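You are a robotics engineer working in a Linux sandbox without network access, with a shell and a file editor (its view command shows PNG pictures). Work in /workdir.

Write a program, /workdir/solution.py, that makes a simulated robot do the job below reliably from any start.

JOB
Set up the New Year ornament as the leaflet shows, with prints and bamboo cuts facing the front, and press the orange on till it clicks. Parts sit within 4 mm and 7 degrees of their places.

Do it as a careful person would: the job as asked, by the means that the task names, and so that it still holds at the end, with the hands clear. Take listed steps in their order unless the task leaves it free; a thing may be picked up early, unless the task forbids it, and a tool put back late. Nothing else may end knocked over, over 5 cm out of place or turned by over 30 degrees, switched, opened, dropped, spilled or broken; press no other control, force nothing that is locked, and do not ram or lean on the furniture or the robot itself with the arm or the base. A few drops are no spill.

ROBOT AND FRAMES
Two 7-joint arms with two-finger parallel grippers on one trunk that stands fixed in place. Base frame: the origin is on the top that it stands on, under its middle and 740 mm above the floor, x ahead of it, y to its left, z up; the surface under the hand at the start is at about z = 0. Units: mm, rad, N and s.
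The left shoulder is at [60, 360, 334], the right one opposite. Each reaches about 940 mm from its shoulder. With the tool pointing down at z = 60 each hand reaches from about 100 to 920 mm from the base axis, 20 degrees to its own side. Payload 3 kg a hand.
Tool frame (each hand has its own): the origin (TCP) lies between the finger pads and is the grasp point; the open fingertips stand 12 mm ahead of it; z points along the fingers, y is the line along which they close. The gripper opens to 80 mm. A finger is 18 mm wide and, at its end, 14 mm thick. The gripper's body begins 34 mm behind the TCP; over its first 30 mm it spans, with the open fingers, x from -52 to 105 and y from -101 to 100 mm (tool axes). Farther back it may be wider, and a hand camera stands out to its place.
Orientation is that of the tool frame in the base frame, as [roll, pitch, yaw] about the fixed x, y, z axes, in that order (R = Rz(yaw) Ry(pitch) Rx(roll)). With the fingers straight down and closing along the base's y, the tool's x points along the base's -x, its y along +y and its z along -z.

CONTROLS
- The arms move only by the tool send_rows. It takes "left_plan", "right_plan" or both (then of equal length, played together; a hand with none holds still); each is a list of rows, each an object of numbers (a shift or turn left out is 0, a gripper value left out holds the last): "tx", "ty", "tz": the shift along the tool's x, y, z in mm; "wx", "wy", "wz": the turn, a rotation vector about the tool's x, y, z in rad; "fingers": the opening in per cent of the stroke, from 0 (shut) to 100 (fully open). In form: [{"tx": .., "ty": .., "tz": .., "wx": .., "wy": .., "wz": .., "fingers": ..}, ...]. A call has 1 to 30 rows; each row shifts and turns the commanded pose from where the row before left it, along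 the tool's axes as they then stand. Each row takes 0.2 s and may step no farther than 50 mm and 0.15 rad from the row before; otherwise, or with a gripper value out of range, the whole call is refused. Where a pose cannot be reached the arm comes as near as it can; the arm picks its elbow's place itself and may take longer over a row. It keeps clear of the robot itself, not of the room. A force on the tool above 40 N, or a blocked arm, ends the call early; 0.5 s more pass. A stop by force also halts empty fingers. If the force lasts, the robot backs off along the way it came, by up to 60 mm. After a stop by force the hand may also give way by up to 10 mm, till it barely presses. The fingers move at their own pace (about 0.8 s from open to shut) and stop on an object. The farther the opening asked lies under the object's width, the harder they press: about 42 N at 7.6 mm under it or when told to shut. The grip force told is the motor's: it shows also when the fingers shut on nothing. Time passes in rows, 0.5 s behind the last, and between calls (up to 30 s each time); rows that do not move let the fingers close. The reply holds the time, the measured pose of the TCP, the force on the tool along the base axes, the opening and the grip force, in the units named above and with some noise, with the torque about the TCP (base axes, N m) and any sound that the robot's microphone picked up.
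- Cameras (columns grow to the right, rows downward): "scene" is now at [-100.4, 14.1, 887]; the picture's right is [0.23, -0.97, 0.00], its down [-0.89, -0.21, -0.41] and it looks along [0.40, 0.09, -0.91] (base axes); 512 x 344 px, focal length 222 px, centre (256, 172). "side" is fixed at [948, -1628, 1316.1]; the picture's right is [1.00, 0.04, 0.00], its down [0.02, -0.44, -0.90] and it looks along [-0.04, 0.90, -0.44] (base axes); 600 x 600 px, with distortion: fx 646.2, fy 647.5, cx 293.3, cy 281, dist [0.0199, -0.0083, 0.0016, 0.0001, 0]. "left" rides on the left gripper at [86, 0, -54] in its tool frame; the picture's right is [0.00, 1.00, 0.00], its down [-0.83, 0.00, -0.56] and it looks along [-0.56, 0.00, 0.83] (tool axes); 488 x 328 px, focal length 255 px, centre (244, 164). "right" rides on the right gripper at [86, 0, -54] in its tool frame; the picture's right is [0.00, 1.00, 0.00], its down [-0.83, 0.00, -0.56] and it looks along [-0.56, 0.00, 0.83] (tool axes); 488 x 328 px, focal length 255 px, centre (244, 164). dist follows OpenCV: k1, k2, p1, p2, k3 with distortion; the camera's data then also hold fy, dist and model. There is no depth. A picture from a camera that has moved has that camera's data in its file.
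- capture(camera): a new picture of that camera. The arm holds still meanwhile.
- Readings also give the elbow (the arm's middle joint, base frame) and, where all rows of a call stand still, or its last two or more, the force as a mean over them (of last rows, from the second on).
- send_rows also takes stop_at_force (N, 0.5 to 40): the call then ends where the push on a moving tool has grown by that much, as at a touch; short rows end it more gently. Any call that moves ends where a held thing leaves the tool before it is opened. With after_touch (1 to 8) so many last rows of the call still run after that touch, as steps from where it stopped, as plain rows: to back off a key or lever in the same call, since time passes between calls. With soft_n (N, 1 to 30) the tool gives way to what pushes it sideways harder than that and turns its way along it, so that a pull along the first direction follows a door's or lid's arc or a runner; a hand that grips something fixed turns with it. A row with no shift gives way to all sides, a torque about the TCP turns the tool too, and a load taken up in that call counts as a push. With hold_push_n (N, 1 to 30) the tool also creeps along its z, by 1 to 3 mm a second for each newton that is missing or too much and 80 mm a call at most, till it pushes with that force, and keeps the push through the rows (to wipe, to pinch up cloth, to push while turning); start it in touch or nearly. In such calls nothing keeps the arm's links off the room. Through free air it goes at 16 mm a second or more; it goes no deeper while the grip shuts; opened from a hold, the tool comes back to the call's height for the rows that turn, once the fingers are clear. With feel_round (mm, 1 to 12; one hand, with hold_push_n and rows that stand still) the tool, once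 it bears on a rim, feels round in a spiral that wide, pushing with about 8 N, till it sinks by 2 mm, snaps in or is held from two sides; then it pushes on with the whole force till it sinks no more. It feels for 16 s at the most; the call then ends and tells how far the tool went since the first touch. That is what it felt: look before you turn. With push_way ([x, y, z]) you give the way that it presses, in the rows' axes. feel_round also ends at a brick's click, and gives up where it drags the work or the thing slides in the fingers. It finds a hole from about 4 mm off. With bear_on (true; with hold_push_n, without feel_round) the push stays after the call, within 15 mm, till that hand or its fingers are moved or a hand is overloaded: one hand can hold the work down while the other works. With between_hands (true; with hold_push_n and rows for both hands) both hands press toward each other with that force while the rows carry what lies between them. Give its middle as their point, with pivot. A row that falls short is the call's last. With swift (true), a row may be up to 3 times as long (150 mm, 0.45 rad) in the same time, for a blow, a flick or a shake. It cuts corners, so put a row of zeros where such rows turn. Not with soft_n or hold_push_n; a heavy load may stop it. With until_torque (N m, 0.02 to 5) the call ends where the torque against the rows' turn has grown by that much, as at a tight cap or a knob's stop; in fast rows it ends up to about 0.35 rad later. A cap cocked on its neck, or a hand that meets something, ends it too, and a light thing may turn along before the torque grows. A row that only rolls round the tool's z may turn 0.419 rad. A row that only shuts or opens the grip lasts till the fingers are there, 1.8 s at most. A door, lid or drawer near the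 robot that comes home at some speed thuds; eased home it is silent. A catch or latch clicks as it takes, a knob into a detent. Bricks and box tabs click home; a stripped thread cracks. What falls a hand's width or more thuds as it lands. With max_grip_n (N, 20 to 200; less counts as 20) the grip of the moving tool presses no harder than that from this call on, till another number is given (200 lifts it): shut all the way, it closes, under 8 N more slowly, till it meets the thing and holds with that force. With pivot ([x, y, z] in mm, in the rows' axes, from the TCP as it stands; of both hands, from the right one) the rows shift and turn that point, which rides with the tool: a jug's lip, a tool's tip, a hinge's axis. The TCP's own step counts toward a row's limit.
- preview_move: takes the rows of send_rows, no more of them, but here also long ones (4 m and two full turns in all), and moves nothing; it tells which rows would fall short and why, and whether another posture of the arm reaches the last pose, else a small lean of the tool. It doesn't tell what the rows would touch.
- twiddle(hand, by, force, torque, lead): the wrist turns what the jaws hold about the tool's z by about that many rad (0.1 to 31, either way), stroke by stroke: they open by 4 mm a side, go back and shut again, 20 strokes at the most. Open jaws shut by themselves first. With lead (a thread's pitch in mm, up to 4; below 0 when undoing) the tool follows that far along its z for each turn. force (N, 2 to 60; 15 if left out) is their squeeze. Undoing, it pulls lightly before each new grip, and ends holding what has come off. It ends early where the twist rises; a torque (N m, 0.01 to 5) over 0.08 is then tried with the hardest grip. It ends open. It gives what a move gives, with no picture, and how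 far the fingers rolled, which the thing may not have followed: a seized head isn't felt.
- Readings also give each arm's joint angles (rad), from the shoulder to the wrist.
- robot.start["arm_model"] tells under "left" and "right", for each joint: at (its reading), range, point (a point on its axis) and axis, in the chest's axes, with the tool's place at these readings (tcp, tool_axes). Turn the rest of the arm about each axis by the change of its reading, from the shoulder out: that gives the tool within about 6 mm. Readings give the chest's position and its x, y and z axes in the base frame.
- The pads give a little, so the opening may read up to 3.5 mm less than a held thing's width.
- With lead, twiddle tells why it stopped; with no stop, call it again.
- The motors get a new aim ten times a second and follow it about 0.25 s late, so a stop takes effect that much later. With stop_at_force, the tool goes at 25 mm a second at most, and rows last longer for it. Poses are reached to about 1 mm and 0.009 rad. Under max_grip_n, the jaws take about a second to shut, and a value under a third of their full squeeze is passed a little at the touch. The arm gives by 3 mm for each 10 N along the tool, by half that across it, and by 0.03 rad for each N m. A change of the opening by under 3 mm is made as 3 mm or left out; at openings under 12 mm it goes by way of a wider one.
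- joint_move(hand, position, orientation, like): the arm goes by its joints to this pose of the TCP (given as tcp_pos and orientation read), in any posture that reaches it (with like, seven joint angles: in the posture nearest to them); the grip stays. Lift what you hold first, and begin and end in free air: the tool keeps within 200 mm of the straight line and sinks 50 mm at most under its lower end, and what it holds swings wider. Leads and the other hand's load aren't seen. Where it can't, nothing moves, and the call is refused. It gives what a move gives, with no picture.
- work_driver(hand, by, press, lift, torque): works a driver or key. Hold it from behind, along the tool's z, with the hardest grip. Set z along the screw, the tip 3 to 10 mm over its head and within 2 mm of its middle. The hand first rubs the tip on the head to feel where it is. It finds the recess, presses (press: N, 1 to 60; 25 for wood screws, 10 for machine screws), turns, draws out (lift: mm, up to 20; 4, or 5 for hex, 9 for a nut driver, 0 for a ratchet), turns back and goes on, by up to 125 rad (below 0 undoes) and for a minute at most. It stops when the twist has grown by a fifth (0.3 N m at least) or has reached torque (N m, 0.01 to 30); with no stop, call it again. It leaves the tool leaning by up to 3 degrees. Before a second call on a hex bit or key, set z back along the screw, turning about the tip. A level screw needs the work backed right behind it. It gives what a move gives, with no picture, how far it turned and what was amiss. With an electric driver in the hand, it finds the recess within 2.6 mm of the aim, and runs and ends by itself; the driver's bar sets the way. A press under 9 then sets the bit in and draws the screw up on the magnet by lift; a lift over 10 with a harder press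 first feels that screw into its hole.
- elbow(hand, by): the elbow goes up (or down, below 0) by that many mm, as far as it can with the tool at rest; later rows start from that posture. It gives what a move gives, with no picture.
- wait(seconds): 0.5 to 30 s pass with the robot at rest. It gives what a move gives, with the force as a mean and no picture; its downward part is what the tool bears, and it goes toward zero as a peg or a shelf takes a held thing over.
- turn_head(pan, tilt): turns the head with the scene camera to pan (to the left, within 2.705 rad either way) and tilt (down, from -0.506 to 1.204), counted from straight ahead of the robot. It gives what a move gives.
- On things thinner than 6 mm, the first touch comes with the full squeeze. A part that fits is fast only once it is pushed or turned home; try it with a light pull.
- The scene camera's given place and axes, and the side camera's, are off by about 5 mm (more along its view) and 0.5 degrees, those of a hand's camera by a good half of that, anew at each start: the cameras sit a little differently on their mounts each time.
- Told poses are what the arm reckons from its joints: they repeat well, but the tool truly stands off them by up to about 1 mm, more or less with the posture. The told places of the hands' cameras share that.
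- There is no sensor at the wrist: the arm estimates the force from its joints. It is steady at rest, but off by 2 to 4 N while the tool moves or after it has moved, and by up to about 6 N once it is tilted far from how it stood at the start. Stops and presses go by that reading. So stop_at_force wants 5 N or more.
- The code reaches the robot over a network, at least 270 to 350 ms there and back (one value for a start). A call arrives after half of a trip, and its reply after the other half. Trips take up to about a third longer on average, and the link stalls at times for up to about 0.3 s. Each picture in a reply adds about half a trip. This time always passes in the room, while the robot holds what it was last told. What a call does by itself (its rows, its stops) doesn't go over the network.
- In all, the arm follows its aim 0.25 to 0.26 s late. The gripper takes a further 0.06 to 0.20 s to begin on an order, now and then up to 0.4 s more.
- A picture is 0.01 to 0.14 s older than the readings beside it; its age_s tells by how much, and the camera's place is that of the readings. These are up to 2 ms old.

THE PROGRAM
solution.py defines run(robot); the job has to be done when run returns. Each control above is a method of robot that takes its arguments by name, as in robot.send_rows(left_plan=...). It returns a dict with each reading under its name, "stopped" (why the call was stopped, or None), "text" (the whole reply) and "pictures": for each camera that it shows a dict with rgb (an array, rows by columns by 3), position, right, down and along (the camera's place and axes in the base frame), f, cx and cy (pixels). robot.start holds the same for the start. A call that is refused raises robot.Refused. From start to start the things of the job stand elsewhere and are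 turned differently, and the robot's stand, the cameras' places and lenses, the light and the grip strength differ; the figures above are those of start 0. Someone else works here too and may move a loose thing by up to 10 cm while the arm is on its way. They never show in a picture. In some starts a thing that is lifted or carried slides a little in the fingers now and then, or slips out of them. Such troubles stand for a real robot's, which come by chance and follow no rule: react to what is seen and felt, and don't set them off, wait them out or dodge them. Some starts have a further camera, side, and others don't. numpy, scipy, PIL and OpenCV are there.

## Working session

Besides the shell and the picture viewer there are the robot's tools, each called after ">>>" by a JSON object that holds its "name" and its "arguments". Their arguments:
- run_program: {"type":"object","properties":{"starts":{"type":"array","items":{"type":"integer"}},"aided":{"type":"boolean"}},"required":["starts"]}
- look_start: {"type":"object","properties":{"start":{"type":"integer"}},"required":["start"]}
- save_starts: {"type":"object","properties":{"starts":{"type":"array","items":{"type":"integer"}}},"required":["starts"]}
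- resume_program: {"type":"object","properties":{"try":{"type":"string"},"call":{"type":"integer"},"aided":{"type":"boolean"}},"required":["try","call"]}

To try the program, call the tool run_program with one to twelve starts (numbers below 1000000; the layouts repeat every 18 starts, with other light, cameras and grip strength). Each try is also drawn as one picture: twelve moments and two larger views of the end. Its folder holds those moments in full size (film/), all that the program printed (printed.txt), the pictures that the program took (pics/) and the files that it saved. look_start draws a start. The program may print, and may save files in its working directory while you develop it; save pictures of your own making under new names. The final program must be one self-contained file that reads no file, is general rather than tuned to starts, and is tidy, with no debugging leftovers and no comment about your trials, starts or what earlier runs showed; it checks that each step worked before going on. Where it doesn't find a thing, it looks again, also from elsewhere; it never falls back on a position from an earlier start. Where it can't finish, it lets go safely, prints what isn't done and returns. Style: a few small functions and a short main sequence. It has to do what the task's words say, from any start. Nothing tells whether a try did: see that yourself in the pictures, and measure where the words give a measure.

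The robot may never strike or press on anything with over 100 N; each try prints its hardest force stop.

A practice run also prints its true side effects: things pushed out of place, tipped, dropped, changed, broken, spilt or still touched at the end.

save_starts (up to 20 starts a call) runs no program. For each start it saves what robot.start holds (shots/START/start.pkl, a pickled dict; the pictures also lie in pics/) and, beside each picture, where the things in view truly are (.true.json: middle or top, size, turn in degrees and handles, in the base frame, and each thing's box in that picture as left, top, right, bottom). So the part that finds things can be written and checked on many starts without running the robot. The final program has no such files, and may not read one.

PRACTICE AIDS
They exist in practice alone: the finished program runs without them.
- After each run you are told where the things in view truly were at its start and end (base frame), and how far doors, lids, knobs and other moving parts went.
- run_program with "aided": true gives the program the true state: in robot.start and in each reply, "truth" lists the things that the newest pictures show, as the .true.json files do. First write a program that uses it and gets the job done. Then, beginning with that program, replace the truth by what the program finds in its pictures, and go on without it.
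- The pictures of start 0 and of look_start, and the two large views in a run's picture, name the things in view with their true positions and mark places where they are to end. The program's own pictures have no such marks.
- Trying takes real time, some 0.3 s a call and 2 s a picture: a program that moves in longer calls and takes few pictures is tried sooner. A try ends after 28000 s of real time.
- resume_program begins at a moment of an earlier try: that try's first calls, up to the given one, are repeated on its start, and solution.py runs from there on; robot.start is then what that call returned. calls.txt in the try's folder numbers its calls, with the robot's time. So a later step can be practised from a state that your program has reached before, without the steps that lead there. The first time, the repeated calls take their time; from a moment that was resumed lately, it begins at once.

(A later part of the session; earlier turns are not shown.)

```bash
cd /workdir && cat src/e_arm.py src/f_motion.py
```

```text
# ---------------------------------------------------------------- the arms' geometry

def balls(radius, centres):
    return np.c_[centres, np.broadcast_to(radius, len(centres))]


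def carried(T, spheres):
    """The balls (x, y, z, radius) as carried by each pose."""
    centres = apply(T, spheres[:, :3])
    return np.concatenate([centres, np.broadcast_to(spheres[:, 3:], centres.shape[:-1] + (1,))], -1)


def gap(some, others):
    """Least distance between two sets of balls."""
    between = norm(some[..., :, None, :3] - others[..., None, :, :3])
    return (between - some[..., :, None, 3] - others[..., None, :, 3]).min((-1, -2))


ROUGH_HAND = np.vstack([balls(42, grid([0], [-75, -38, 0, 38, 75], [-68])),
                        balls(24, grid([0], [-45, -15, 15, 45], [-12])),
                        balls(28, [[90, 0, -65], [50, 0, -80], [-38, 0, -62]]),
                        balls(50, [[0, 0, -130], [0, 45, -130]])])
HAND_BODY = np.vstack([balls(12, grid([-12, 12], np.linspace(-95, 95, 15), [-42])),
                       balls(27, grid([0], np.linspace(-84, 82, 10), [-62])),
                       balls(33, grid([0], np.linspace(-78, 76, 7), [-88])),
                       balls(13, grid([-43], [-9, 9], [-53, -71])),
                       balls(14, grid([82, 99], [-6, 6], [-57, -73])),
                       balls(12, [[40, 0, -87], [55, 0, -81], [70, 0, -76]]),
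                       balls(48, [[0, 0, -130], [0, 0, -165]]), balls(34, [[0, 62, -132]])])
FINGER = np.vstack([balls(4.5, grid([-4.7, 0, 4.7], np.linspace(inner, outer, 2 + (outer > 14)), [z]))
                    for z, inner, outer in ((7.7, 4.5, 9.5), (2, 4.5, 10.5), (-4, 5.5, 13), (-10, 9, 16),
                                            (-16, 11, 19), (-23, 10, 22), (-30, 7, 22))])


def finger_balls(tools, openings):
    return np.concatenate([carried(tools @ flat(yaw=yaw) @ flat(y=openings / 2), FINGER) for yaw in (0, np.pi)], -2)


def swing(axis, u, v):
    """The angle about the axis that takes u towards v."""
    return np.arctan2(dot(np.cross(u, v), axis), dot(u, v) - dot(u, axis) * dot(v, axis))


def swing_twice(a, b, u, v, branch):
    """The angles about two square axes that take u to v, turning about b first."""
    middle = (dot(v, a)[..., None] * a + dot(u, b)[..., None] * b
              + (branch * np.sqrt(dot(u, u) - dot(v, a) ** 2 - dot(u, b) ** 2))[..., None] * np.cross(a, b))
    return swing(a, middle, v), swing(b, u, middle)


class Linkage:
    """The joints of one arm, with balls for its links."""

    def __init__(self, start, side):
        model = start['arm_model'][side]
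        chest = frame(np.transpose(start['chest axes']), start['chest position'])
        self.at, (self.low, self.high) = np.array(model['at']), np.transpose(model['range'])
        self.whim = np.zeros(7)  # a liking for some postures, drawn anew so that a second try goes another way
        self.points, self.axes = apply(chest, np.array(model['point'])), unit(model['axis'] @ chest[:3, :3].T)
        self.tool_at = chest @ frame(Rotation.from_matrix(np.transpose(model['tool_axes'])).as_matrix(), model['tcp'])
        (shoulder, _, upper, elbow, wrist, _, flange), a = self.points, self.axes
        back, up = a[4] * np.sign(a[4] @ (elbow - wrist)), -self.tool_at[:3, 2]
        inward = -a[5] * np.sign(shoulder[1])
        self.link_balls = [
            (0, balls(66, [shoulder + 60 * a[1], shoulder - 60 * a[1]])),
            (1, balls(62, np.linspace(shoulder, upper, 5)[1:4])),
            (2, balls(66, [elbow + 50 * a[3], elbow - 50 * a[3]])),
            (4, balls(60, [wrist + 340 * back, wrist + 280 * back, wrist + 220 * back])),
            (4, balls([42, 42, 55], [wrist + k * back + j * inward for k, j in ((150, 60), (80, 85), (0, 70))])),
            (5, balls(54, [wrist, flange + 75 * up, flange + 140 * up]))]

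    def turn(self, joint, by):
        axes = spin(self.axes[joint], by)
        return frame(axes, self.points[joint] - axes @ self.points[joint])

    def forward(self, q):
        """The tool's pose and the links' balls for joint angles."""
        links = list(itertools.accumulate((self.turn(j, q[..., j] - self.at[j]) for j in range(7)), np.matmul))
        return links[6] @ self.tool_at, np.concatenate([carried(links[j], b) for j, b in self.link_balls], -2)

    @np.errstate(invalid='ignore')
    def postures(self, tools):
        """A fan of joint angles for each tool pose; NaN where one is out of range."""
        (shoulder, _, _, elbow, wrist, _, _), a = self.points, self.axes
        d7 = np.linspace(self.low[6] + 0.1, self.high[6] - 0.1, 48)[:, None, None] - self.at[6]
        G = (tools @ inv(self.tool_at))[..., None, None, None, :, :] @ self.turn(6, -d7)
        u, v, span = wrist - elbow, shoulder - elbow, apply(inv(G), shoulder) - wrist
        d4 = swing(a[3], u, v) - np.arccos((u @ u + v @ v - dot(span, span)) / (2 * norm(u) * norm(v)))
        both = np.array([1, -1])
        d5, d6 = swing_twice(a[4], a[5], span, apply(self.turn(3, -d4), shoulder) - wrist, both[:, None])
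        R = G[..., :3, :3] @ spin(a[5], -d6) @ spin(a[4], -d5) @ spin(a[3], -d4)
        d1, d2 = swing_twice(a[0], a[1], a[2], R @ a[2], both)
        d3 = swing(a[2], a[3], spin(a[1], -d2) @ spin(a[0], -d1) @ R @ a[3])
        q = np.stack(np.broadcast_arrays(d1, d2, d3, d4, d5, d6, d7), -1) + self.at
        q = ((q - self.low) % (2 * np.pi) + self.low).reshape(tools.shape[:-2] + (-1, 7))
        q[~((q > self.low + 0.05) & (q < self.high - 0.05)).all(-1)] = np.nan
        return q

    def strain(self, q):
        """How awkward a posture is."""
        room = np.minimum(q - self.low, self.high - q)
        return np.exp(-room / 0.2).sum(-1) * 2 + q ** 2 @ [0.03, 0, 0.12, 0, 0.06, 0, 0] + (q - self.at) @ self.whim
# ---------------------------------------------------------------- moving

FREE_AIR = 90  # the arms travel above this, over any loose part wherever it may be
ABOVE_ALL = 280  # and above this while the tall things are not yet found
MARGIN = 18
GLARE = 1.45  # the gain above which a camera no longer shows pale things
PARKED = np.array([-1.5, -0.4, 0, 1.9, 0, 1.5, -0.8])
JOINT_WEIGHTS = np.array([1, 1, 0.8, 1, 0.6, 0.6, 0.3])
MAST = [drum(58, 0, 60), block(96, 32, 0, 110, flat(-20)), drum(40, 0, 680, pose((-10, 0, 100), (0, -0.19, 0))),
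        drum(110, 740, 980, flat(-120))]


class Arm(Linkage):
    """An arm's readings, its camera, and what it holds."""

    def __init__(self, start, side):
        super().__init__(start, side)
        self.side, self.slip, self.load, self.span, self.refused = side, Node(), None, 0, []
        self.note(start)
        picture = start['pictures'][side]
        axes = Rotation.from_matrix(np.transpose([picture[k] for k in ('right', 'down', 'along')])).as_matrix()
        self.mount = Node(inv(self.tool) @ frame(axes, picture['position']))
        self.aim, self.gain = self.tool, np.ones(3, np.float32)
        base = flat(*self.points[0, :2])
        self.base = [drum(104, 0, 180, base), drum(85, 0, 280, base), block(110, 110, 0, 80, base @ flat(-70), 60)]

    def note(self, reply):
        """Takes up the readings. `tool` is where the joints put the tool, `stance` where the pictures do."""
        def read(name):
            return np.array(reply[f'{self.side}_{name}'])
        self.tool = frame(Rotation.from_euler('xyz', read('orientation')).as_matrix(), read('tcp_pos'))
        self.q, self.width, self.force = read('joint angles'), float(read('gripper_width')), read('wrist_force')
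        self.stance = self.slip.parent = Node(self.tool)

    def reckoned(self, tool):
        """The reading at which the tool will truly have this pose, going by the last fit."""
        return self.tool @ inv(self.stance.T) @ tool

    def rough_hand(self):
        return np.vstack([ROUGH_HAND, carried(self.load.T, bulk(self.load))]) if self.load else ROUGH_HAND

    def rough_balls(self, q):
        tool, links = self.forward(q)
        return np.concatenate([links, carried(tool, self.rough_hand())], -2)


def bulk(thing):
    """A few balls that cover a thing."""
    return balls(8, np.unique((np.vstack([thing.shape.corners, thing.shape.dots[:40]]) / 12).round(), axis=0) * 12)


class Cell:
    """The robot and the things known to stand around it."""

    def __init__(self, robot):
        self.robot, self.things, self.board, self.holder = robot, [], None, None
        self.floor, self.heard = ABOVE_ALL, ''
        self.table = ConvexHull(grid((-40, 800), (-740, 740))).equations
        self.arms = [Arm(robot.start, side) for side in ('left', 'right')]
        self.body = MAST + self.arms[0].base + self.arms[1].base  # with the berth that the robot gives itself

    def other(self, arm):
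        return self.arms[arm is self.arms[0]]

    def call(self, control, **arguments):
        """Uses a control, and notices when a held thing has slipped out. Gives why it was stopped, if it was."""
        try:
            reply = getattr(self.robot, control)(**arguments)
        except self.robot.Refused as refusal:
            raise NoWay(f'{control} was refused: {refusal}') from None
        self.heard += str(reply.get('heard', ''))
        for arm in self.arms:
            arm.note(reply)
        for arm in self.arms:
            if arm.load and (arm.width < 0.35 * arm.span or 'left the tool' in str(reply['stopped'])):
                thing, arm.load = arm.load, None
                thing.attach(None, flat(*arm.tool[:2, 3]))
                for each in self.arms:
                    each.aim = each.tool
                raise Lost(thing)
        return reply['stopped']

    def blocks(self, without=()):
        left_out = [*without, *(arm.load for arm in self.arms)]
        return [b for thing in self.things if thing not in left_out for b in thing.blocks()]

    def shoot(self, *arms):
        """Pictures from these hands, once they have come to rest."""
        self.call('wait', seconds=0.5)
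        spheres = [part for a in self.arms
                   for part in (a.forward(a.q)[1], carried(a.tool, HAND_BODY), finger_balls(a.tool, a.width))]
        spheres += [balls(80, np.linspace(a.points[0] * [1, 1, 0], a.points[0], 5)) for a in self.arms]
        spheres = np.vstack([*spheres, balls(60, [[0, 0, 20], [0, 0, 90]])])
        shots = [Shot(arm, self.robot.capture(camera=arm.side)['pictures'][arm.side], spheres, self.table) for arm in arms]
        for shot in shots:
            shot.balance()
        return shots

    def slide(self, arm, tool, step=40, **options):
        """Moves the tool in a straight line. Gives why it was stopped, if it was."""
        start, way = arm.aim, twist(inv(arm.aim) @ tool).reshape(2, 3)
        count, rows = int(max(norm(way) / (step, 0.1))) + 1, []
        for k in range(1, count + 1):
            row = twist(inv(arm.aim) @ start @ pose(*way * k / count))
            row = np.r_[row[:3].round(1), row[3:].round(3)]
            arm.aim = arm.aim @ pose(row[:3], row[3:])
            rows.append(dict(zip(('tx', 'ty', 'tz', 'wx', 'wy', 'wz'), row.tolist())))
        for k in range(0, count, 30):
            if stopped := self.call('send_rows', **{f'{arm.side}_plan': rows[k:k + 30]}, **options):
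                arm.aim = start @ pose(*way * (apply(inv(start), arm.tool[:3, 3]) @ way[0]) / (way[0] @ way[0] + 1e-3))
                break
        if (apart(arm.aim, arm.tool) > (2.5, 0.03)).any():
            arm.aim = arm.tool
        return stopped

    def reach(self, arm, tool, step=40, **options):
        """Slides to a pose that nothing should keep the hand from."""
        for _ in range(2):
            if stopped := self.slide(arm, tool, step, **options):
                raise Trouble(f'the {arm.side} hand was {stopped}')
            if (apart(tool, arm.tool) < (2.5, 0.03)).all():
                return
        raise NoWay(f'the {arm.side} hand fell short')

    def grip(self, arm, opening, **options):
        self.call('send_rows', **{f'{arm.side}_plan': [{'fingers': min(opening / 0.8, 100)}]}, **options)

    def room(self, arm, q, others=None):
        """How much more than the margins each posture keeps from everything; below 0 it is too near."""
        spheres, other = arm.rough_balls(q), self.other(arm)
        others = other.rough_balls(other.q) if others is None else others
        return np.minimum.reduce([clearance(spheres[..., 5:, :], self.blocks(), self.floor) - MARGIN,
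                                  self.robot_room(spheres, others), *[150 * norm(q - p) - 30 for p in arm.refused]])

    def robot_room(self, spheres, others):
        """How far an arm's balls keep from the robot's body, the other arm's balls and the arm's own links."""
        own = np.minimum(gap(spheres[..., :5, :], spheres[..., 12:, :]), gap(spheres[..., 5:10, :], spheres[..., 16:, :]))
        body = clearance(spheres[..., 5:, :], self.body, -np.inf)
        return np.minimum.reduce([body, gap(spheres, others) - 24, own - 8])

    def advance(self, arm, a, b):
        """How far the straight way from posture a to b is clear. From a tight spot it only must not get tighter."""
        along = np.linspace(a, b, int(norm((b - a) * JOINT_WEIGHTS) / 0.035) + 2)
        room = self.room(arm, along)
        blocked = np.flatnonzero(room < min(room[0] - 0.5, -3))
        return along[max(blocked[0] - 4, 0)] if len(blocked) else b

    def route(self, arm, goal):
        """Postures from here to the goal, with a clear straight way between each two. Ways grow from both ends."""
        trees, target = ([[arm.q]], [[goal]]), goal
        for turn in range(600):
            for tree in trees[::(-1) ** turn]:
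                way = tree[norm((np.array([way[-1] for way in tree]) - target) * JOINT_WEIGHTS).argmin()]
                end = self.advance(arm, way[-1], target)
                tree.append(way + [end])
                met, target = end is target, end
            if met:
                return self.shorten(arm, trees[0][-1] + trees[1][-1][-2::-1])
            spread = min(0.15 + turn / 40, 1)
            target = arm.q + DICE.uniform(0.2, 0.8) * (goal - arm.q) + DICE.normal(0, 0.8 * spread, 7)
            target += DICE.uniform(0, spread) * (PARKED - target) * [0, 1, 1, 1, 0.5, 0.5, 0]  # more upright
            target = np.clip(target, arm.low + 0.15, arm.high - 0.15)
        raise NoWay(f'the {arm.side} arm has no clear way')

    def shorten(self, arm, way):
        """Leaves out the postures that a way can do without."""
        for k in range(len(way) - 1, 1, -1):
            if self.advance(arm, way[0], way[k]) is way[k]:
                return way[:1] + self.shorten(arm, way[k:])
        return way[:1] + self.shorten(arm, way[1:]) if way else way

    def hop(self, arm, q, halvings=2):
        """One move by the joints. Where the robot refuses it, it is made in halves, and at last by rows."""
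        tool = arm.forward(q)[0]
        try:
            stopped = self.call('joint_move', hand=arm.side, position=tool[:3, 3].tolist(), like=q.tolist(),
                                orientation=Rotation.from_matrix(tool[:3, :3]).as_euler('xyz').tolist())
        except NoWay:
            if halvings:
                self.hop(arm, (arm.q + q) / 2, halvings - 1)
                return self.hop(arm, q, halvings - 1)
            stopped = self.slide(arm, tool)
            if not stopped and abs((arm.q - q) * JOINT_WEIGHTS).max() > 0.25:
                arm.refused = arm.refused[-5:] + [q]
                raise
        arm.aim = arm.tool if stopped or (apart(tool, arm.tool) > (2.5, 0.03)).any() else tool
        if stopped:
            raise Trouble(f'the {arm.side} arm was {stopped}')

    def travel(self, arm, goal):
        """Takes the arm through free air to these joint angles, in short moves."""
        if abs(goal - arm.q).max() < 0.03:
            return
        way = self.route(arm, goal)
        for a, b in zip(way, way[1:]):
            for q in np.linspace(a, b, int(abs((b - a) * JOINT_WEIGHTS).max() / 0.7) + 2)[1:]:
                self.hop(arm, q)

    def rise(self, arm):
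        """Lifts the hand straight up into free air, gently at first."""
        height = min(headroom(self, arm.aim[None], arm.rough_hand())[0], 250)
        top = flat(z=height) @ arm.aim
        if height > 30:
            self.reach(arm, flat(z=25) @ arm.aim, step=7)
        if height > 0:
            self.reach(arm, top)

    def park(self, arm):
        if abs(arm.q - PARKED).max() > 0.3:
            self.travel(arm, PARKED)

    def make_way(self, arm):
        """Parks the other arm. Where this one is in its way, it leaves first."""
        try:
            self.park(self.other(arm))
        except NoWay:
            self.park(arm)
            self.park(self.other(arm))

    def aim_camera(self, arms, spot, distances, tilts, dislike, subjects=(), others=None):
        """Takes one of the hands to where its camera has a free view of the spot. Gives that arm, or None."""
        heading, tilt, distance = grid(np.arange(0, 360, 20) * DEG, np.multiply(tilts, DEG), distances).T
        looking_down = frame([Y, X, -Z], np.outer(distance, Z))
        cameras = flat(*spot, heading) @ frame(spin(Y, -tilt), np.zeros(3)) @ looking_down
        towards = unit(cameras[:, :3, 3] - spot)
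        sight = np.stack([balls(8, spot + towards * s) for s in np.linspace(45, min(distances) - 40, 16)], 1)
        hidden = clearance(sight, self.blocks(subjects) + MAST, -np.inf) < 0
        if others is not None:
            hidden |= gap(sight, others[others[:, 3] > 8]) < -8
        wish, options = 4 * hidden + distance / 200 + dislike(towards), []
        for arm in arms:
            Q = arm.postures(cameras @ inv(arm.mount.T))
            cost = np.nan_to_num(arm.strain(Q) / 2 + norm((Q - arm.q) * JOINT_WEIGHTS) / 6, nan=np.inf) + wish[:, None]
            best = np.argsort(cost, 1)[:, :12:4]
            Q, cost = np.take_along_axis(Q, best[..., None], 1), np.take_along_axis(cost, best, 1)
            Q, cost = Q[cost < np.inf], cost[cost < np.inf] + 10 * (arm.gain.max() > GLARE)
            if len(Q):
                rooms = self.room(arm, Q, self.other(arm).rough_balls(PARKED) if others is None else others)
                options += [(c, arm, q) for c, q, room in zip(cost, Q, rooms) if room > 3]
        for _, arm, q in sorted(options, key=lambda option: option[0])[:12:3]:
            try:
                if others is None:
                    self.make_way(arm)
                self.travel(arm, q)
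                return arm
            except NoWay as trouble:
                print(f'Trying another view, as {trouble}.')
        return None

    def look(self, spot, distances, tilts, dislike, arms=None, subjects=()):
        """A list with a picture of the spot, or without where no hand gets there."""
        arm = self.aim_camera(arms or self.arms, np.array(spot, float), distances, tilts, dislike, subjects)
        return self.shoot(arm) if arm else []


def headroom(cell, tools, hand):
    """How far each tool has to go up till the hand (balls) is in free air."""
    spheres = carried(tools, hand)
    least = np.maximum(cell.floor + MARGIN + 4 - (spheres[..., 2] - spheres[..., 3]).min(-1), 0)
    height, blocks = np.full(len(tools), np.inf), cell.blocks()
    for more in range(0, 220, 20):
        low = np.flatnonzero(height == np.inf)
        free = low[clearance(spheres[low] + np.outer(least[low] + more, [0, 0, 1, 0])[:, None], blocks) > MARGIN + 3]
        height[free] = least[free] + more
    return height
```

```bash
cd /workdir && cat src/g_find.py; cat t53.py t52.py; cat t34.py
```

```text
# ---------------------------------------------------------------- finding the things

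ON_TABLE = leeway(10, 15, lift=0.05, tilt=0.02)
CLEAR = 0.88  # the merit from which a thing counts as seen
EVERYWHERE = np.array([[20, -700], [800, 740]])


def likeness(shots, kind, poses, dots=1500):
    return sum(np.array(shot.likeness(kind, poses, dots)) for shot in shots)


def merit(shots, thing, things):
    """How well the pictures bear a thing out, by its edges and, less, by its colours."""
    (score,), (area,) = likeness(shots, thing.kind, thing.world()[None])
    share, count = support(shots, [thing], things)
    return share * count / (count + 15) + min(score / (area + 50), 2) / 4


def peaks(poses, scores, count, distance, angle):
    """The best poses that differ from each other."""
    best = []
    for k in np.argsort(-scores)[:2000]:
        near = norm(poses[best, :3, 3] - poses[k, :3, 3]) < distance
        if not (near & (poses[best, :3, 0] @ poses[k, :3, 0] > np.cos(angle))).any() and len(best) < count:
            best.append(k)
    return poses[best]


def climb(shots, kind, poses, moves):
    """Takes each pose to where the colours match best, by ever smaller shares of the moves (twists)."""
    moves = np.vstack([np.zeros(6), moves, -moves]) * [1, 1, 1, 1, 1, kind.period > 0]
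    poses, scores = poses.copy(), np.zeros(len(poses))
    for scale, dots in ((0.6, 500), (0.3, 1000), (0.12, 1500)):
        steps, moving = pose(*np.split(moves * scale, 2, 1)), np.arange(len(poses))
        for _ in range(8):
            near = poses[moving, None] @ steps
            found = likeness(shots, kind, near.reshape(-1, 4, 4), dots)[0].reshape(len(near), -1)
            poses[moving], scores[moving] = near[np.arange(len(near)), found.argmax(1)], found.max(1)
            moving = moving[found.argmax(1) > 0]
            if not len(moving):
                break
    return poses, scores


def level_moves(step, degrees):
    return np.diag([step, step, 0, 0, 0, degrees * DEG])[[0, 1, 5]]


def candidates(shots, kind, things, area):
    """The likeliest poses of a thing between two corners of the table."""
    corners, blocks = kind.shape.corners, MAST + [b for thing in things for b in thing.blocks()]
    step, wide = np.clip(kind.shape.radius / 5, 5, 20), np.ptp(corners[:, :2], axis=0).max() > 50
    spots = grid(*(np.arange(low, high, step) for low, high in area.T), [max(corners[:, 2].min(), 0) + 8])
    spots = spots[(np.nansum([shot.strangeness(spots) - 0.8 for shot in shots], 0) > 0) & on_table(shots[0].table, spots)]
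    borne = clearance(balls(0, spots - 10 * Z)[:, None], blocks) < 0
    spots = spots[borne & (clearance(balls(5, spots)[:, None], blocks, -np.inf) > 0)]
    if not len(spots):
        return []
    poses = flat(*spots.T[:2], 0, kind.yaws[:None if wide else 1, None]).reshape(-1, 4, 4)
    poses = peaks(poses, likeness(shots, kind, poses, 60 + int(kind.shape.radius))[0], 10, 4 * step, 40 * DEG)
    return peaks(*climb(shots, kind, poses, level_moves(step, 15)), 3, kind.shape.radius, np.pi)


def settle(shots, thing, things):
    """Turns a standing thing to where it fits the pictures best. Gives its merit."""
    kind, tried = thing.kind, []
    poses, scores = climb(shots, kind, flat(*thing.world()[:3, 3], kind.yaws), level_moves(4, 8))
    starts = peaks(poses, scores, 4, np.inf, min(kind.period / 6, 25) * DEG)
    for T, reaches in [(T, (4, 2.5, 1.5)) for T in starts] + [(starts[0], (12, 8, 6, 4, 2.5, 1.5))]:
        thing.attach(thing.parent, T)
        fit(shots, [thing], things, {thing: ON_TABLE}, reaches)
        tried.append((merit(shots, thing, things), thing.T))
    best, thing.T = max(tried, key=lambda pair: pair[0])
    return best


def locate(shots, kinds, things, area):
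    """The best match for a thing in any of these guises, besides the known things: its merit and its pose."""
    for shot in shots:
        shot.set_backdrop(things)
    best = 0, None
    for kind in kinds:
        for T in candidates(shots, kind, things, area):
            thing = Thing(kind, T)
            best = max(best, (settle(shots, thing, things + [thing]), thing.T @ kind.origin), key=lambda pair: pair[0])
            if best[0] > 1 and kind is kinds[0]:
                return best
    return best


def find(cell, shots, kinds, things, near=None):
    """The pose of a thing on the table. Where the pictures don't show it clearly, the hands look again."""
    needed = {LEAFLET.name: 0.6, BOARD.name: 0.75, HOLDER.name: 0.8}.get(kinds[0].name, CLEAR)
    area = EVERYWHERE if near is None else near[:2] + np.array([[-200], [200]])
    spots, fresh = [near] * 3 * (near is not None) + list(grid((220, 500), (-450, -150, 150, 450), [0])), list(shots[-2:])
    while True:
        score, T = locate(shots, kinds, things, area) if shots else (0, None)
        LOG('find %s %.2f %s' % (kinds[0].name, score, T is not None and T[:3, 2:].T), cell, None, None)
        if score > needed:
            return T
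        if not spots:
            raise Trouble(f'the {kinds[0].name} is nowhere to be seen')
        spot, way = spots.pop(0), unit(np.r_[DICE.normal(size=2), 0])
        area = area if spot is near else EVERYWHERE
        fresh += cell.look(spot, (400, 470), (15, 30), lambda towards: 3 * towards @ way)
        if score > needed - 0.3:
            fresh += cell.look(T[:3, 3], (250, 330, 450), (15, 35), lambda towards: -3 * towards @ way)
        shots = fresh[-4:]


def seen(cell, shots, thing):
    """The merit of a thing where it is believed to be. All the others become the pictures' backdrop."""
    for shot in shots:
        shot.set_backdrop([other for other in cell.things if other is not thing])
    return merit(shots, thing, cell.things)


def best_fit(cell, shots, thing, base, guesses):
    """Fits a part and its base from each guess (pose, leeways). The first holds unless another is clearly better."""
    common = {shot.stance: leeway(0.7, 0.1) for shot in shots} | {base: leeway(0.3, 0.3, 0.01, 0.01)}
    common[base.chain()[0]] = leeway(1.5, 0.7, 0.01, 0.01)
    seen(cell, shots, thing)
    before, merits, results = {node: node.T for node in [*common, *thing.chain()]}, [], []
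    for T, loose in guesses:
        for node in before:
            node.T = T if node is thing else before[node]
        fit(shots, [thing, *base.chain()], cell.things, common | loose, (6, 4, 3, 2, 1.5, 1.5))
        merits.append(merit(shots, thing, cell.things))
        results.append({node: node.T for node in before})
    LOG('guesses %s' % np.round(np.array(merits) * 100), cell, None, None)
    best = np.argmax([merits[0] + 0.1, *merits[1:]])
    for node, T in results[best].items():
        node.T = T
    return merits[best]


def measure(cell, shots, thing):
    """Fits a part that has been let go; a flat one may lean in its slot. Gives its merit."""
    guesses = [(thing.T @ pose(Y * lean / 3, X * lean * DEG), {thing: leeway(1.5, 3, tilt=1.5)})
               for lean in ((0, -3, 3) if thing.kind in SLOTS else (0,))]
    return best_fit(cell, shots, thing, thing.parent or cell.board, guesses)


def two_views(cell, thing, distances):
    """Pictures of a thing's place from two sides."""
    shots = cell.look(thing.centre(), distances, (15, 30), lambda towards: 0, subjects=[thing])
    way = sum(unit((shot.camera()[:3, 3] - thing.centre()) * [1, 1, 0]) for shot in shots) + 0 * X
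    return shots + cell.look(thing.centre(), distances, (25, 40), lambda towards: 3 * towards @ way, subjects=[thing])


def find_again(cell, thing, doubtful=None):
    """Looks for a thing that was moved or has fallen. What it bears comes along, the doubtful part only perhaps."""
    if thing.parent:
        find_again(cell, thing.chain()[0], thing)
        if measure(cell, two_views(cell, thing, (200, 260, 340)), thing) > 0.7:
            return
    group = [thing] + [other for other in cell.things if thing in other.chain()[:-1]]
    rests = [flat()]
    if thing not in (cell.board, cell.holder):
        rests = [flat(z=z) @ rest for z in (0, BOARD_TOP) for rest in (flat(), *thing.kind.rests)]
    guises = [joined([(part.kind, rest @ inv(thing.world()) @ part.world()) for part in group if part is not left_out])
              for left_out in dict.fromkeys([None, doubtful]) for rest in rests]
    others, near = [other for other in cell.things if other not in group], thing.centre() * [1, 1, 0]
    thing.attach(None, find(cell, two_views(cell, thing, (350, 420)), guises, others, near))
    shots = two_views(cell, thing, (220, 280, 340))
    fit(shots, group, cell.things, {thing: ON_TABLE if thing.upright() else leeway(3, 15, tilt=3)})
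    LOG('found again', cell, thing, shots)


def study(cell, thing):
    """Makes out from close by which way a standing thing faces."""
    shots = []
    for _ in range(4):
        spot = thing.centre()
        shots += cell.look(spot, (190, 230, 270), (40, 50), lambda way: 4 * way @ thing.world()[:3, 1], subjects=[thing])
        if not shots or seen(cell, shots, thing) < 0.2 or settle(shots, thing, cell.things) < 0.7:
            raise Lost(thing)
        LOG('study', cell, thing, shots)
        if min(unit((shot.camera()[:3, 3] - spot) * [1, 1, 0]) @ thing.world()[:3, 1] for shot in shots) < -0.5:
            return


def learn_table(cell, shots):
    """Takes each camera's colour balance and the table's outline from the first pictures."""
    top = []
    for arm in cell.arms:
        points, colours = map(np.vstack, zip(*[shot.bare_table() for shot in shots if shot.arm is arm]))
        table = np.median(colours[(points[:, 0] > 50) & (abs(points[:, 1]) < 450)], 0)
        pads = np.median([shot.pad_colour() for shot in shots if shot.arm is arm], 0)
        arm.gain = np.float32(table / TABLE if table.max() < 248 else pads / PAD)
        top.append(points[agreement(tint(colours / arm.gain), tint(table / arm.gain)) > -1, :2])
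    cells, counts = np.unique(np.vstack(top) // 30, axis=0, return_counts=True)
    cell.table = ConvexHull(cells[counts > 2] * 30 + 15).equations
    for shot in shots:
        shot.balance()
        shot.table = cell.table


def overview(cell):
    """Pictures of the whole table from high up."""
    shots, cell.floor = [], ABOVE_ALL
    for arm in cell.arms:
        arm.gain = np.ones(3, np.float32)
        cell.grip(arm, 80)
        cell.reach(arm, flat(z=max(0, 380 - arm.aim[2, 3])) @ arm.aim)
    for arm in cell.arms:
        cell.park(arm)
    for arm in cell.arms:
        side = np.sign(arm.points[0, 1])
        for x, y in ((180, 100), (330, 500), (540, 300), (440, -60)):
            shots += cell.look([x, side * y, 0], (470, 520), (0, 15, 30), lambda towards: -8 * towards[:, 2], [arm])
        cell.park(arm)
    if len({shot.arm for shot in shots}) < 2:
        raise Trouble('a hand gets no view of the table')
    learn_table(cell, shots)
    return shots


def calibrate(cell, board, shots):
    """Finds how the cameras sit on the hands, from views of the board all round. Adds these to the shots."""
    for arm in cell.arms:
        ways = np.zeros((1, 3))
        for tilt in (0, 40, 40, 50):
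            for shot in cell.look(board.T[:3, 3], (250, 290), [tilt], lambda w: 3 * np.maximum(w @ ways.T, 0).sum(1), [arm]):
                shots.append(shot)
                ways = np.vstack([ways, unit((shot.camera() - board.T)[:3, 3] * [1, 1, 0]) * (tilt > 0)])
        cell.park(arm)
    loose = {board: leeway(4, 2, 0.05, 0.02), **{arm.mount: leeway(4, 0.5) for arm in cell.arms}}
    fit(shots, [board], cell.things, loose, (5, 4, 3, 2))
    fit(shots, [board], cell.things, loose | {shot.stance: leeway(0.3, 0.05) for shot in shots}, (2, 1.5, 1.5))


def survey(cell):
    """Finds every thing on the table."""
    things = cell.things = []
    shots = overview(cell)
    board = cell.board = Thing(BOARD, find(cell, shots, [BOARD], things))
    things.append(board)
    loose = {board: leeway(8, 3, 0.05, 0.02), **{arm.mount: leeway(4, 0.5) for arm in cell.arms}}
    fit(shots, [board], things, loose, (6, 4, 3, 2, 1.5))
    holder = cell.holder = Thing(HOLDER, find(cell, shots, [joined([(HOLDER, flat()), *SLOTS.items()])], things))
    things += [holder] + [Thing(kind, T, holder) for kind, T in SLOTS.items()]
    things.append(Thing(LEAFLET, find(cell, shots, [LEAFLET], things)))
    cell.floor = FREE_AIR
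    calibrate(cell, board, shots)
    fit(shots, things[1:5], things, {holder: ON_TABLE})
    for kind in (TRAY, FOOT, LARGE, SMALL, FRUIT, BAMBOO, BAMBOO, BARREL, TUB, TUB):
        things.append(Thing(kind, find(cell, shots, [kind], things)))
    LOG('survey', cell, None, [])
from t52 import *
import copy
def ease(cell,T):
    trial=copy.copy(cell); trial.things=[Thing(t.kind,T if t is cell.board else t.world()) for t in cell.things]
    seats,least=leaflet_steps(trial.things),99
    for s in seats: s.thing.attach(s.base,s.goal())
    for s in reversed(seats[7:]):
        least=min(least,np.isfinite(ways_to_leave(trial,s.thing,s.goal()).cost).sum())
        if not least: break
        trial.things.remove(s.thing)
    return least
for n in map(int,sys.argv[1:]):
    cell=setup(n); T0=cell.board.T; t0=time.time(); print('layout',n,T0[:2,3].round(),round(yaw_of(T0)/DEG))
    rim=balls(4,np.c_[np.vstack([np.linspace(a,b,16) for a,b in zip(rect(138,82),np.roll(rect(138,82),1,0))]),np.full(64,8)])
    for r in ((44,) if n!=7 else (80,110,140)):
      for yaw in (-25,-12,0,12,25):
        line='  r%d %3d '%(r,yaw)
        for az in (range(0,360,30) if n!=7 else (-60,-30,0,30)):
            way=np.array([flat(*(k*r*circle(1,12)[az//30]))@T0@flat(yaw=k*yaw*DEG) for k in np.linspace(0,1,7)]); sp=carried(way[1:],rim)
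            fixed=clearance(sp,[b for t in cell.things if t.kind in (HOLDER,LEAFLET) for b in t.blocks()]+MAST,-np.inf).min()
            loose=sum(clearance(sp,t.blocks(),-np.inf).min()<8 for t in cell.things if t.kind not in (HOLDER,LEAFLET,BOARD,*SLOTS))
            line+=' %4s'%('-' if fixed<8 else '%d%s'%(ease(cell,way[-1]),'*'*loose))
        print(line,flush=True)
    print('%.0f s'%(time.time()-t0))
from lib import *
def setup(n):
    cell=Cell(Fake(pickle.load(open(f'shots/{n}/start.pkl','rb')))); cell.things=true_things(LAY[n%18]); cell.floor=FREE_AIR
    for a in cell.arms: a.q=PARKED
    cell.board,cell.holder=[[t for t in cell.things if t.kind is k][0] for k in(BOARD,HOLDER)]
    return cell
if __name__=='__main__':
  for n in map(int,sys.argv[1:]):
    cell=setup(n); b=cell.board; seats=leaflet_steps(cell.things); cell.things=[t for t in cell.things if t.kind in (BOARD,LEAFLET,HOLDER)]; out=[]
    for s in seats:
        cell.things.append(s.thing); w=ways_to_leave(cell,s.thing,s.goal()); c=w.cost
        out.append('%d'%np.isfinite(c).sum()+('%s'%s.goal()[:2,3].round().astype(int) if np.isfinite(c).sum()<3 else '')); s.thing.attach(s.base,s.goal())
    print(n,b.T[:2,3].round(),round(yaw_of(b.T)/DEG),'base',cell.arms[0].points[0,:2].round(),' '.join(out),flush=True)
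"""a mock robot that follows orders exactly, with vision replaced by the truth: tests the logic and the planner"""
from lib import *
import traceback
LAY=pickle.load(open('layouts.pkl','rb'))
class Mock:
    class Refused(Exception): pass
    def __init__(s,start):
        s.start=start; s.r={k:v for k,v in start.items()}; s.r['stopped']=None; s.n=0
    def tool(s,side): return frame(Rotation.from_euler('xyz',s.r[side+'_orientation']).as_matrix(),s.r[side+'_tcp_pos'])
    def set(s,side,T,q):
        s.r[side+'_orientation']=Rotation.from_matrix(T[:3,:3]).as_euler('xyz'); s.r[side+'_tcp_pos']=T[:3,3]; s.r[side+'_joint angles']=q
    def wait(s,**k): return s.r
    def joint_move(s,hand,position,orientation,like):
        s.n+=1; s.set(hand,frame(Rotation.from_euler('xyz',orientation).as_matrix(),position),np.array(like)); return s.r
    def send_rows(s,**k):
        side='left' if 'left_plan' in k else 'right'; T=s.tool(side); arm=s.cell.arms[side=='right']; q=np.array(s.r[side+'_joint angles']); s.n+=1
        for row in k[side+'_plan']:
            if 'tx' in row:
                T=T@pose([row[a] for a in('tx','ty','tz')],[row[a] for a in('wx','wy','wz')]); Q=arm.postures(T); d=np.nan_to_num(norm(Q-q),nan=9)
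                if d.min()<1: q=Q[d.argmin()]
                else: print('   jump',side,T[:3,3])
            if 'fingers' in row: s.r[side+'_gripper_width']=row['fingers']*.8 or s.width
        s.r['heard']='snap' if 'hold_push_n' in k else ''
        s.set(side,T,q); return s.r
def LOG(what,cell,t,shots,seat=None):
    if any(w in what for w in('TROUBLE','aside','shift')) or VERBOSE and 'gripped' in what: print('  ',t and t.name,what,flush=True)
S.LOG=LOG; VERBOSE='-v' in sys.argv
class NoShot:
    def __init__(s,arm): s.arm=arm; s.T=arm.tool@arm.mount.T
    def camera(s): return s.T
S.Cell.shoot=lambda self,*arms:[NoShot(a) for a in arms]
S.fit=lambda *a,**k:None; S.seen=S.measure=S.settle=lambda *a:1; S.support=lambda *a:(1,1); S.watch=lambda *a:[]
_seize=S.seize
def seize(cell,pick,force): cell.robot.width=pick.width; _seize(cell,pick,force)
S.seize=seize
_route=S.Cell.route
def route(self,arm,goal):
    t0=time.time()
    try: way=_route(self,arm,goal)
    except NoWay: way=None
    if '-r' in sys.argv and (way is None or len(way)>2):
        r,self.robot=self.robot,None; pickle.dump((self,arm.side,goal,way is None),open('routes/%d_%d.pkl'%(n,r.n),'wb')); self.robot=r
    if way is None: raise NoWay('no clear way')
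    return way
S.Cell.route=route
S.Kind.__reduce__=lambda k:(kind_named,(k.name,))
for n in [int(a) for a in sys.argv[1:] if a[0]!='-']:
    robot=Mock(pickle.load(open(f'shots/{n}/start.pkl','rb'))); t0=time.time()
    def survey(cell):
        robot.cell=cell; cell.things=true_things(LAY[n%18]); cell.floor=FREE_AIR
        cell.board,cell.holder=[[t for t in cell.things if t.kind is k][0] for k in(BOARD,HOLDER)]
        for t in cell.things:
            if t.kind in SLOTS: t.attach(cell.holder)
        for a in cell.arms: cell.hop(a,PARKED)
    S.survey=survey; print('layout',n,flush=True)
    try: S.run(robot)
    except Exception: traceback.print_exc()
    print('   %d moves, %.0f s'%(robot.n,time.time()-t0),flush=True)
```

```bash
cd /workdir && export OMP_NUM_THREADS=1 OPENBLAS_NUM_THREADS=1; (python t52.py 0 1 2 3 4 5 6 7 8 > o1.txt &  python t52.py 9 10 11 12 13 14 15 16 17 > o2.txt; wait); cat o1.txt o2.txt
```

```text
0 [237. 103.] 134 base [ 60. 360.] 75 36 241 102 19 177 211 64 0[155 162] 94 0[155 162] 28 22
1 [345. 164.] -99 base [ 60. 360.] 77 36 217 76 20 135 168 36 58 43 83 84 6
2 [421. -51.] -84 base [ 60. 360.] 78 36 234 94 20 156 199 54 56 75 70 88 18
3 [419.  36.] 2 base [ 60. 360.] 74 36 252 100 20 186 221 43 0[518  57] 60 6 52 22
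4 [353.   9.] -87 base [ 60. 360.] 77 36 235 94 20 156 193 56 60 73 79 88 16
5 [324.  -8.] -176 base [ 60. 360.] 78 36 248 102 20 186 224 22 27 44 45 86 22
6 [377. 174.] -86 base [ 60. 360.] 76 36 230 88 20 153 188 32 54 40 70 88 10
7 [166. 121.] -84 base [ 60. 360.] 46 35 102 44 17 44 64 0[173 222] 16 0[173 222] 28 0[125  36] 0[106 195]
8 [306.  51.] -175 base [ 60. 360.] 78 36 251 100 20 186 224 56 19 82 33 64 22
9 [372.  83.] -95 base [ 60. 360.] 78 36 230 88 20 160 194 55 55 64 77 88 19
10 [358.  68.] -19 base [ 60. 360.] 78 36 256 101 20 180 215 33 64 46 94 92 21
11 [240. 138.] -171 base [ 60. 360.] 62 36 173 70 20 83 105 64 0[144 105] 94 3 0[153 175] 17
12 [254. -71.] -6 base [ 60. 360.] 74 36 238 92 20 164 199 0[156 -43] 20 0[156 -43] 46 98 8
13 [349. 154.] -88 base [ 60. 360.] 77 36 227 85 20 147 184 31 58 33 80 87 8
14 [ 357. -121.] 8 base [ 60. 360.] 78 36 252 98 20 189 221 30 48 22 73 83 20
15 [320. 130.] -90 base [ 60. 360.] 75 36 229 91 20 144 188 28 60 27 85 85 10
16 [414. 126.] 173 base [ 60. 360.] 76 36 253 99 20 179 213 42 37 54 50 72 17
17 [353.  12.] -94 base [ 60. 360.] 77 36 235 94 20 161 196 60 56 76 73 90 18
```

>>> {"name": "look_start", "arguments": {"start": 7}}

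```text
clock: 0.0
left_tcp_pos: [460.8, 267.1, 336.3]
left_orientation: [-3.141, -0.002, -3.14]
left_wrist_force: [0.0, 0.0, 0.0]
left_torque: [0.0, 0.0, 0.0]
left_gripper_width: 80.0
left_finger_force: 0.1
left_joint angles: [0.131, -0.417, 0.091, 2.491, 0.042, 1.07, 0.194]
left_elbow: [6.1, 360.1, 656.2]
right_tcp_pos: [494.2, -232.1, 276.3]
right_orientation: [3.141, -0.002, -3.14]
right_wrist_force: [0.0, 0.0, 0.0]
right_torque: [0.0, 0.0, 0.0]
right_gripper_width: 80.0
right_finger_force: 0.1
right_joint angles: [0.066, -0.216, 0.216, 2.463, 0.059, 0.894, 0.239]
right_elbow: [69.9, -342.1, 660.0]
chest position: [0.0, -0.1, 334.0]
chest axes: [[1.0, 0.0004, 0.0], [-0.0004, 1.0, 0.0], [0.0, 0.0, 1.0]]
pictures: runs/022_start7/pics/000_scene.png, runs/022_start7/pics/000_right.png, runs/022_start7/pics/000_left.png, runs/022_start7/pics/000_side.png
```

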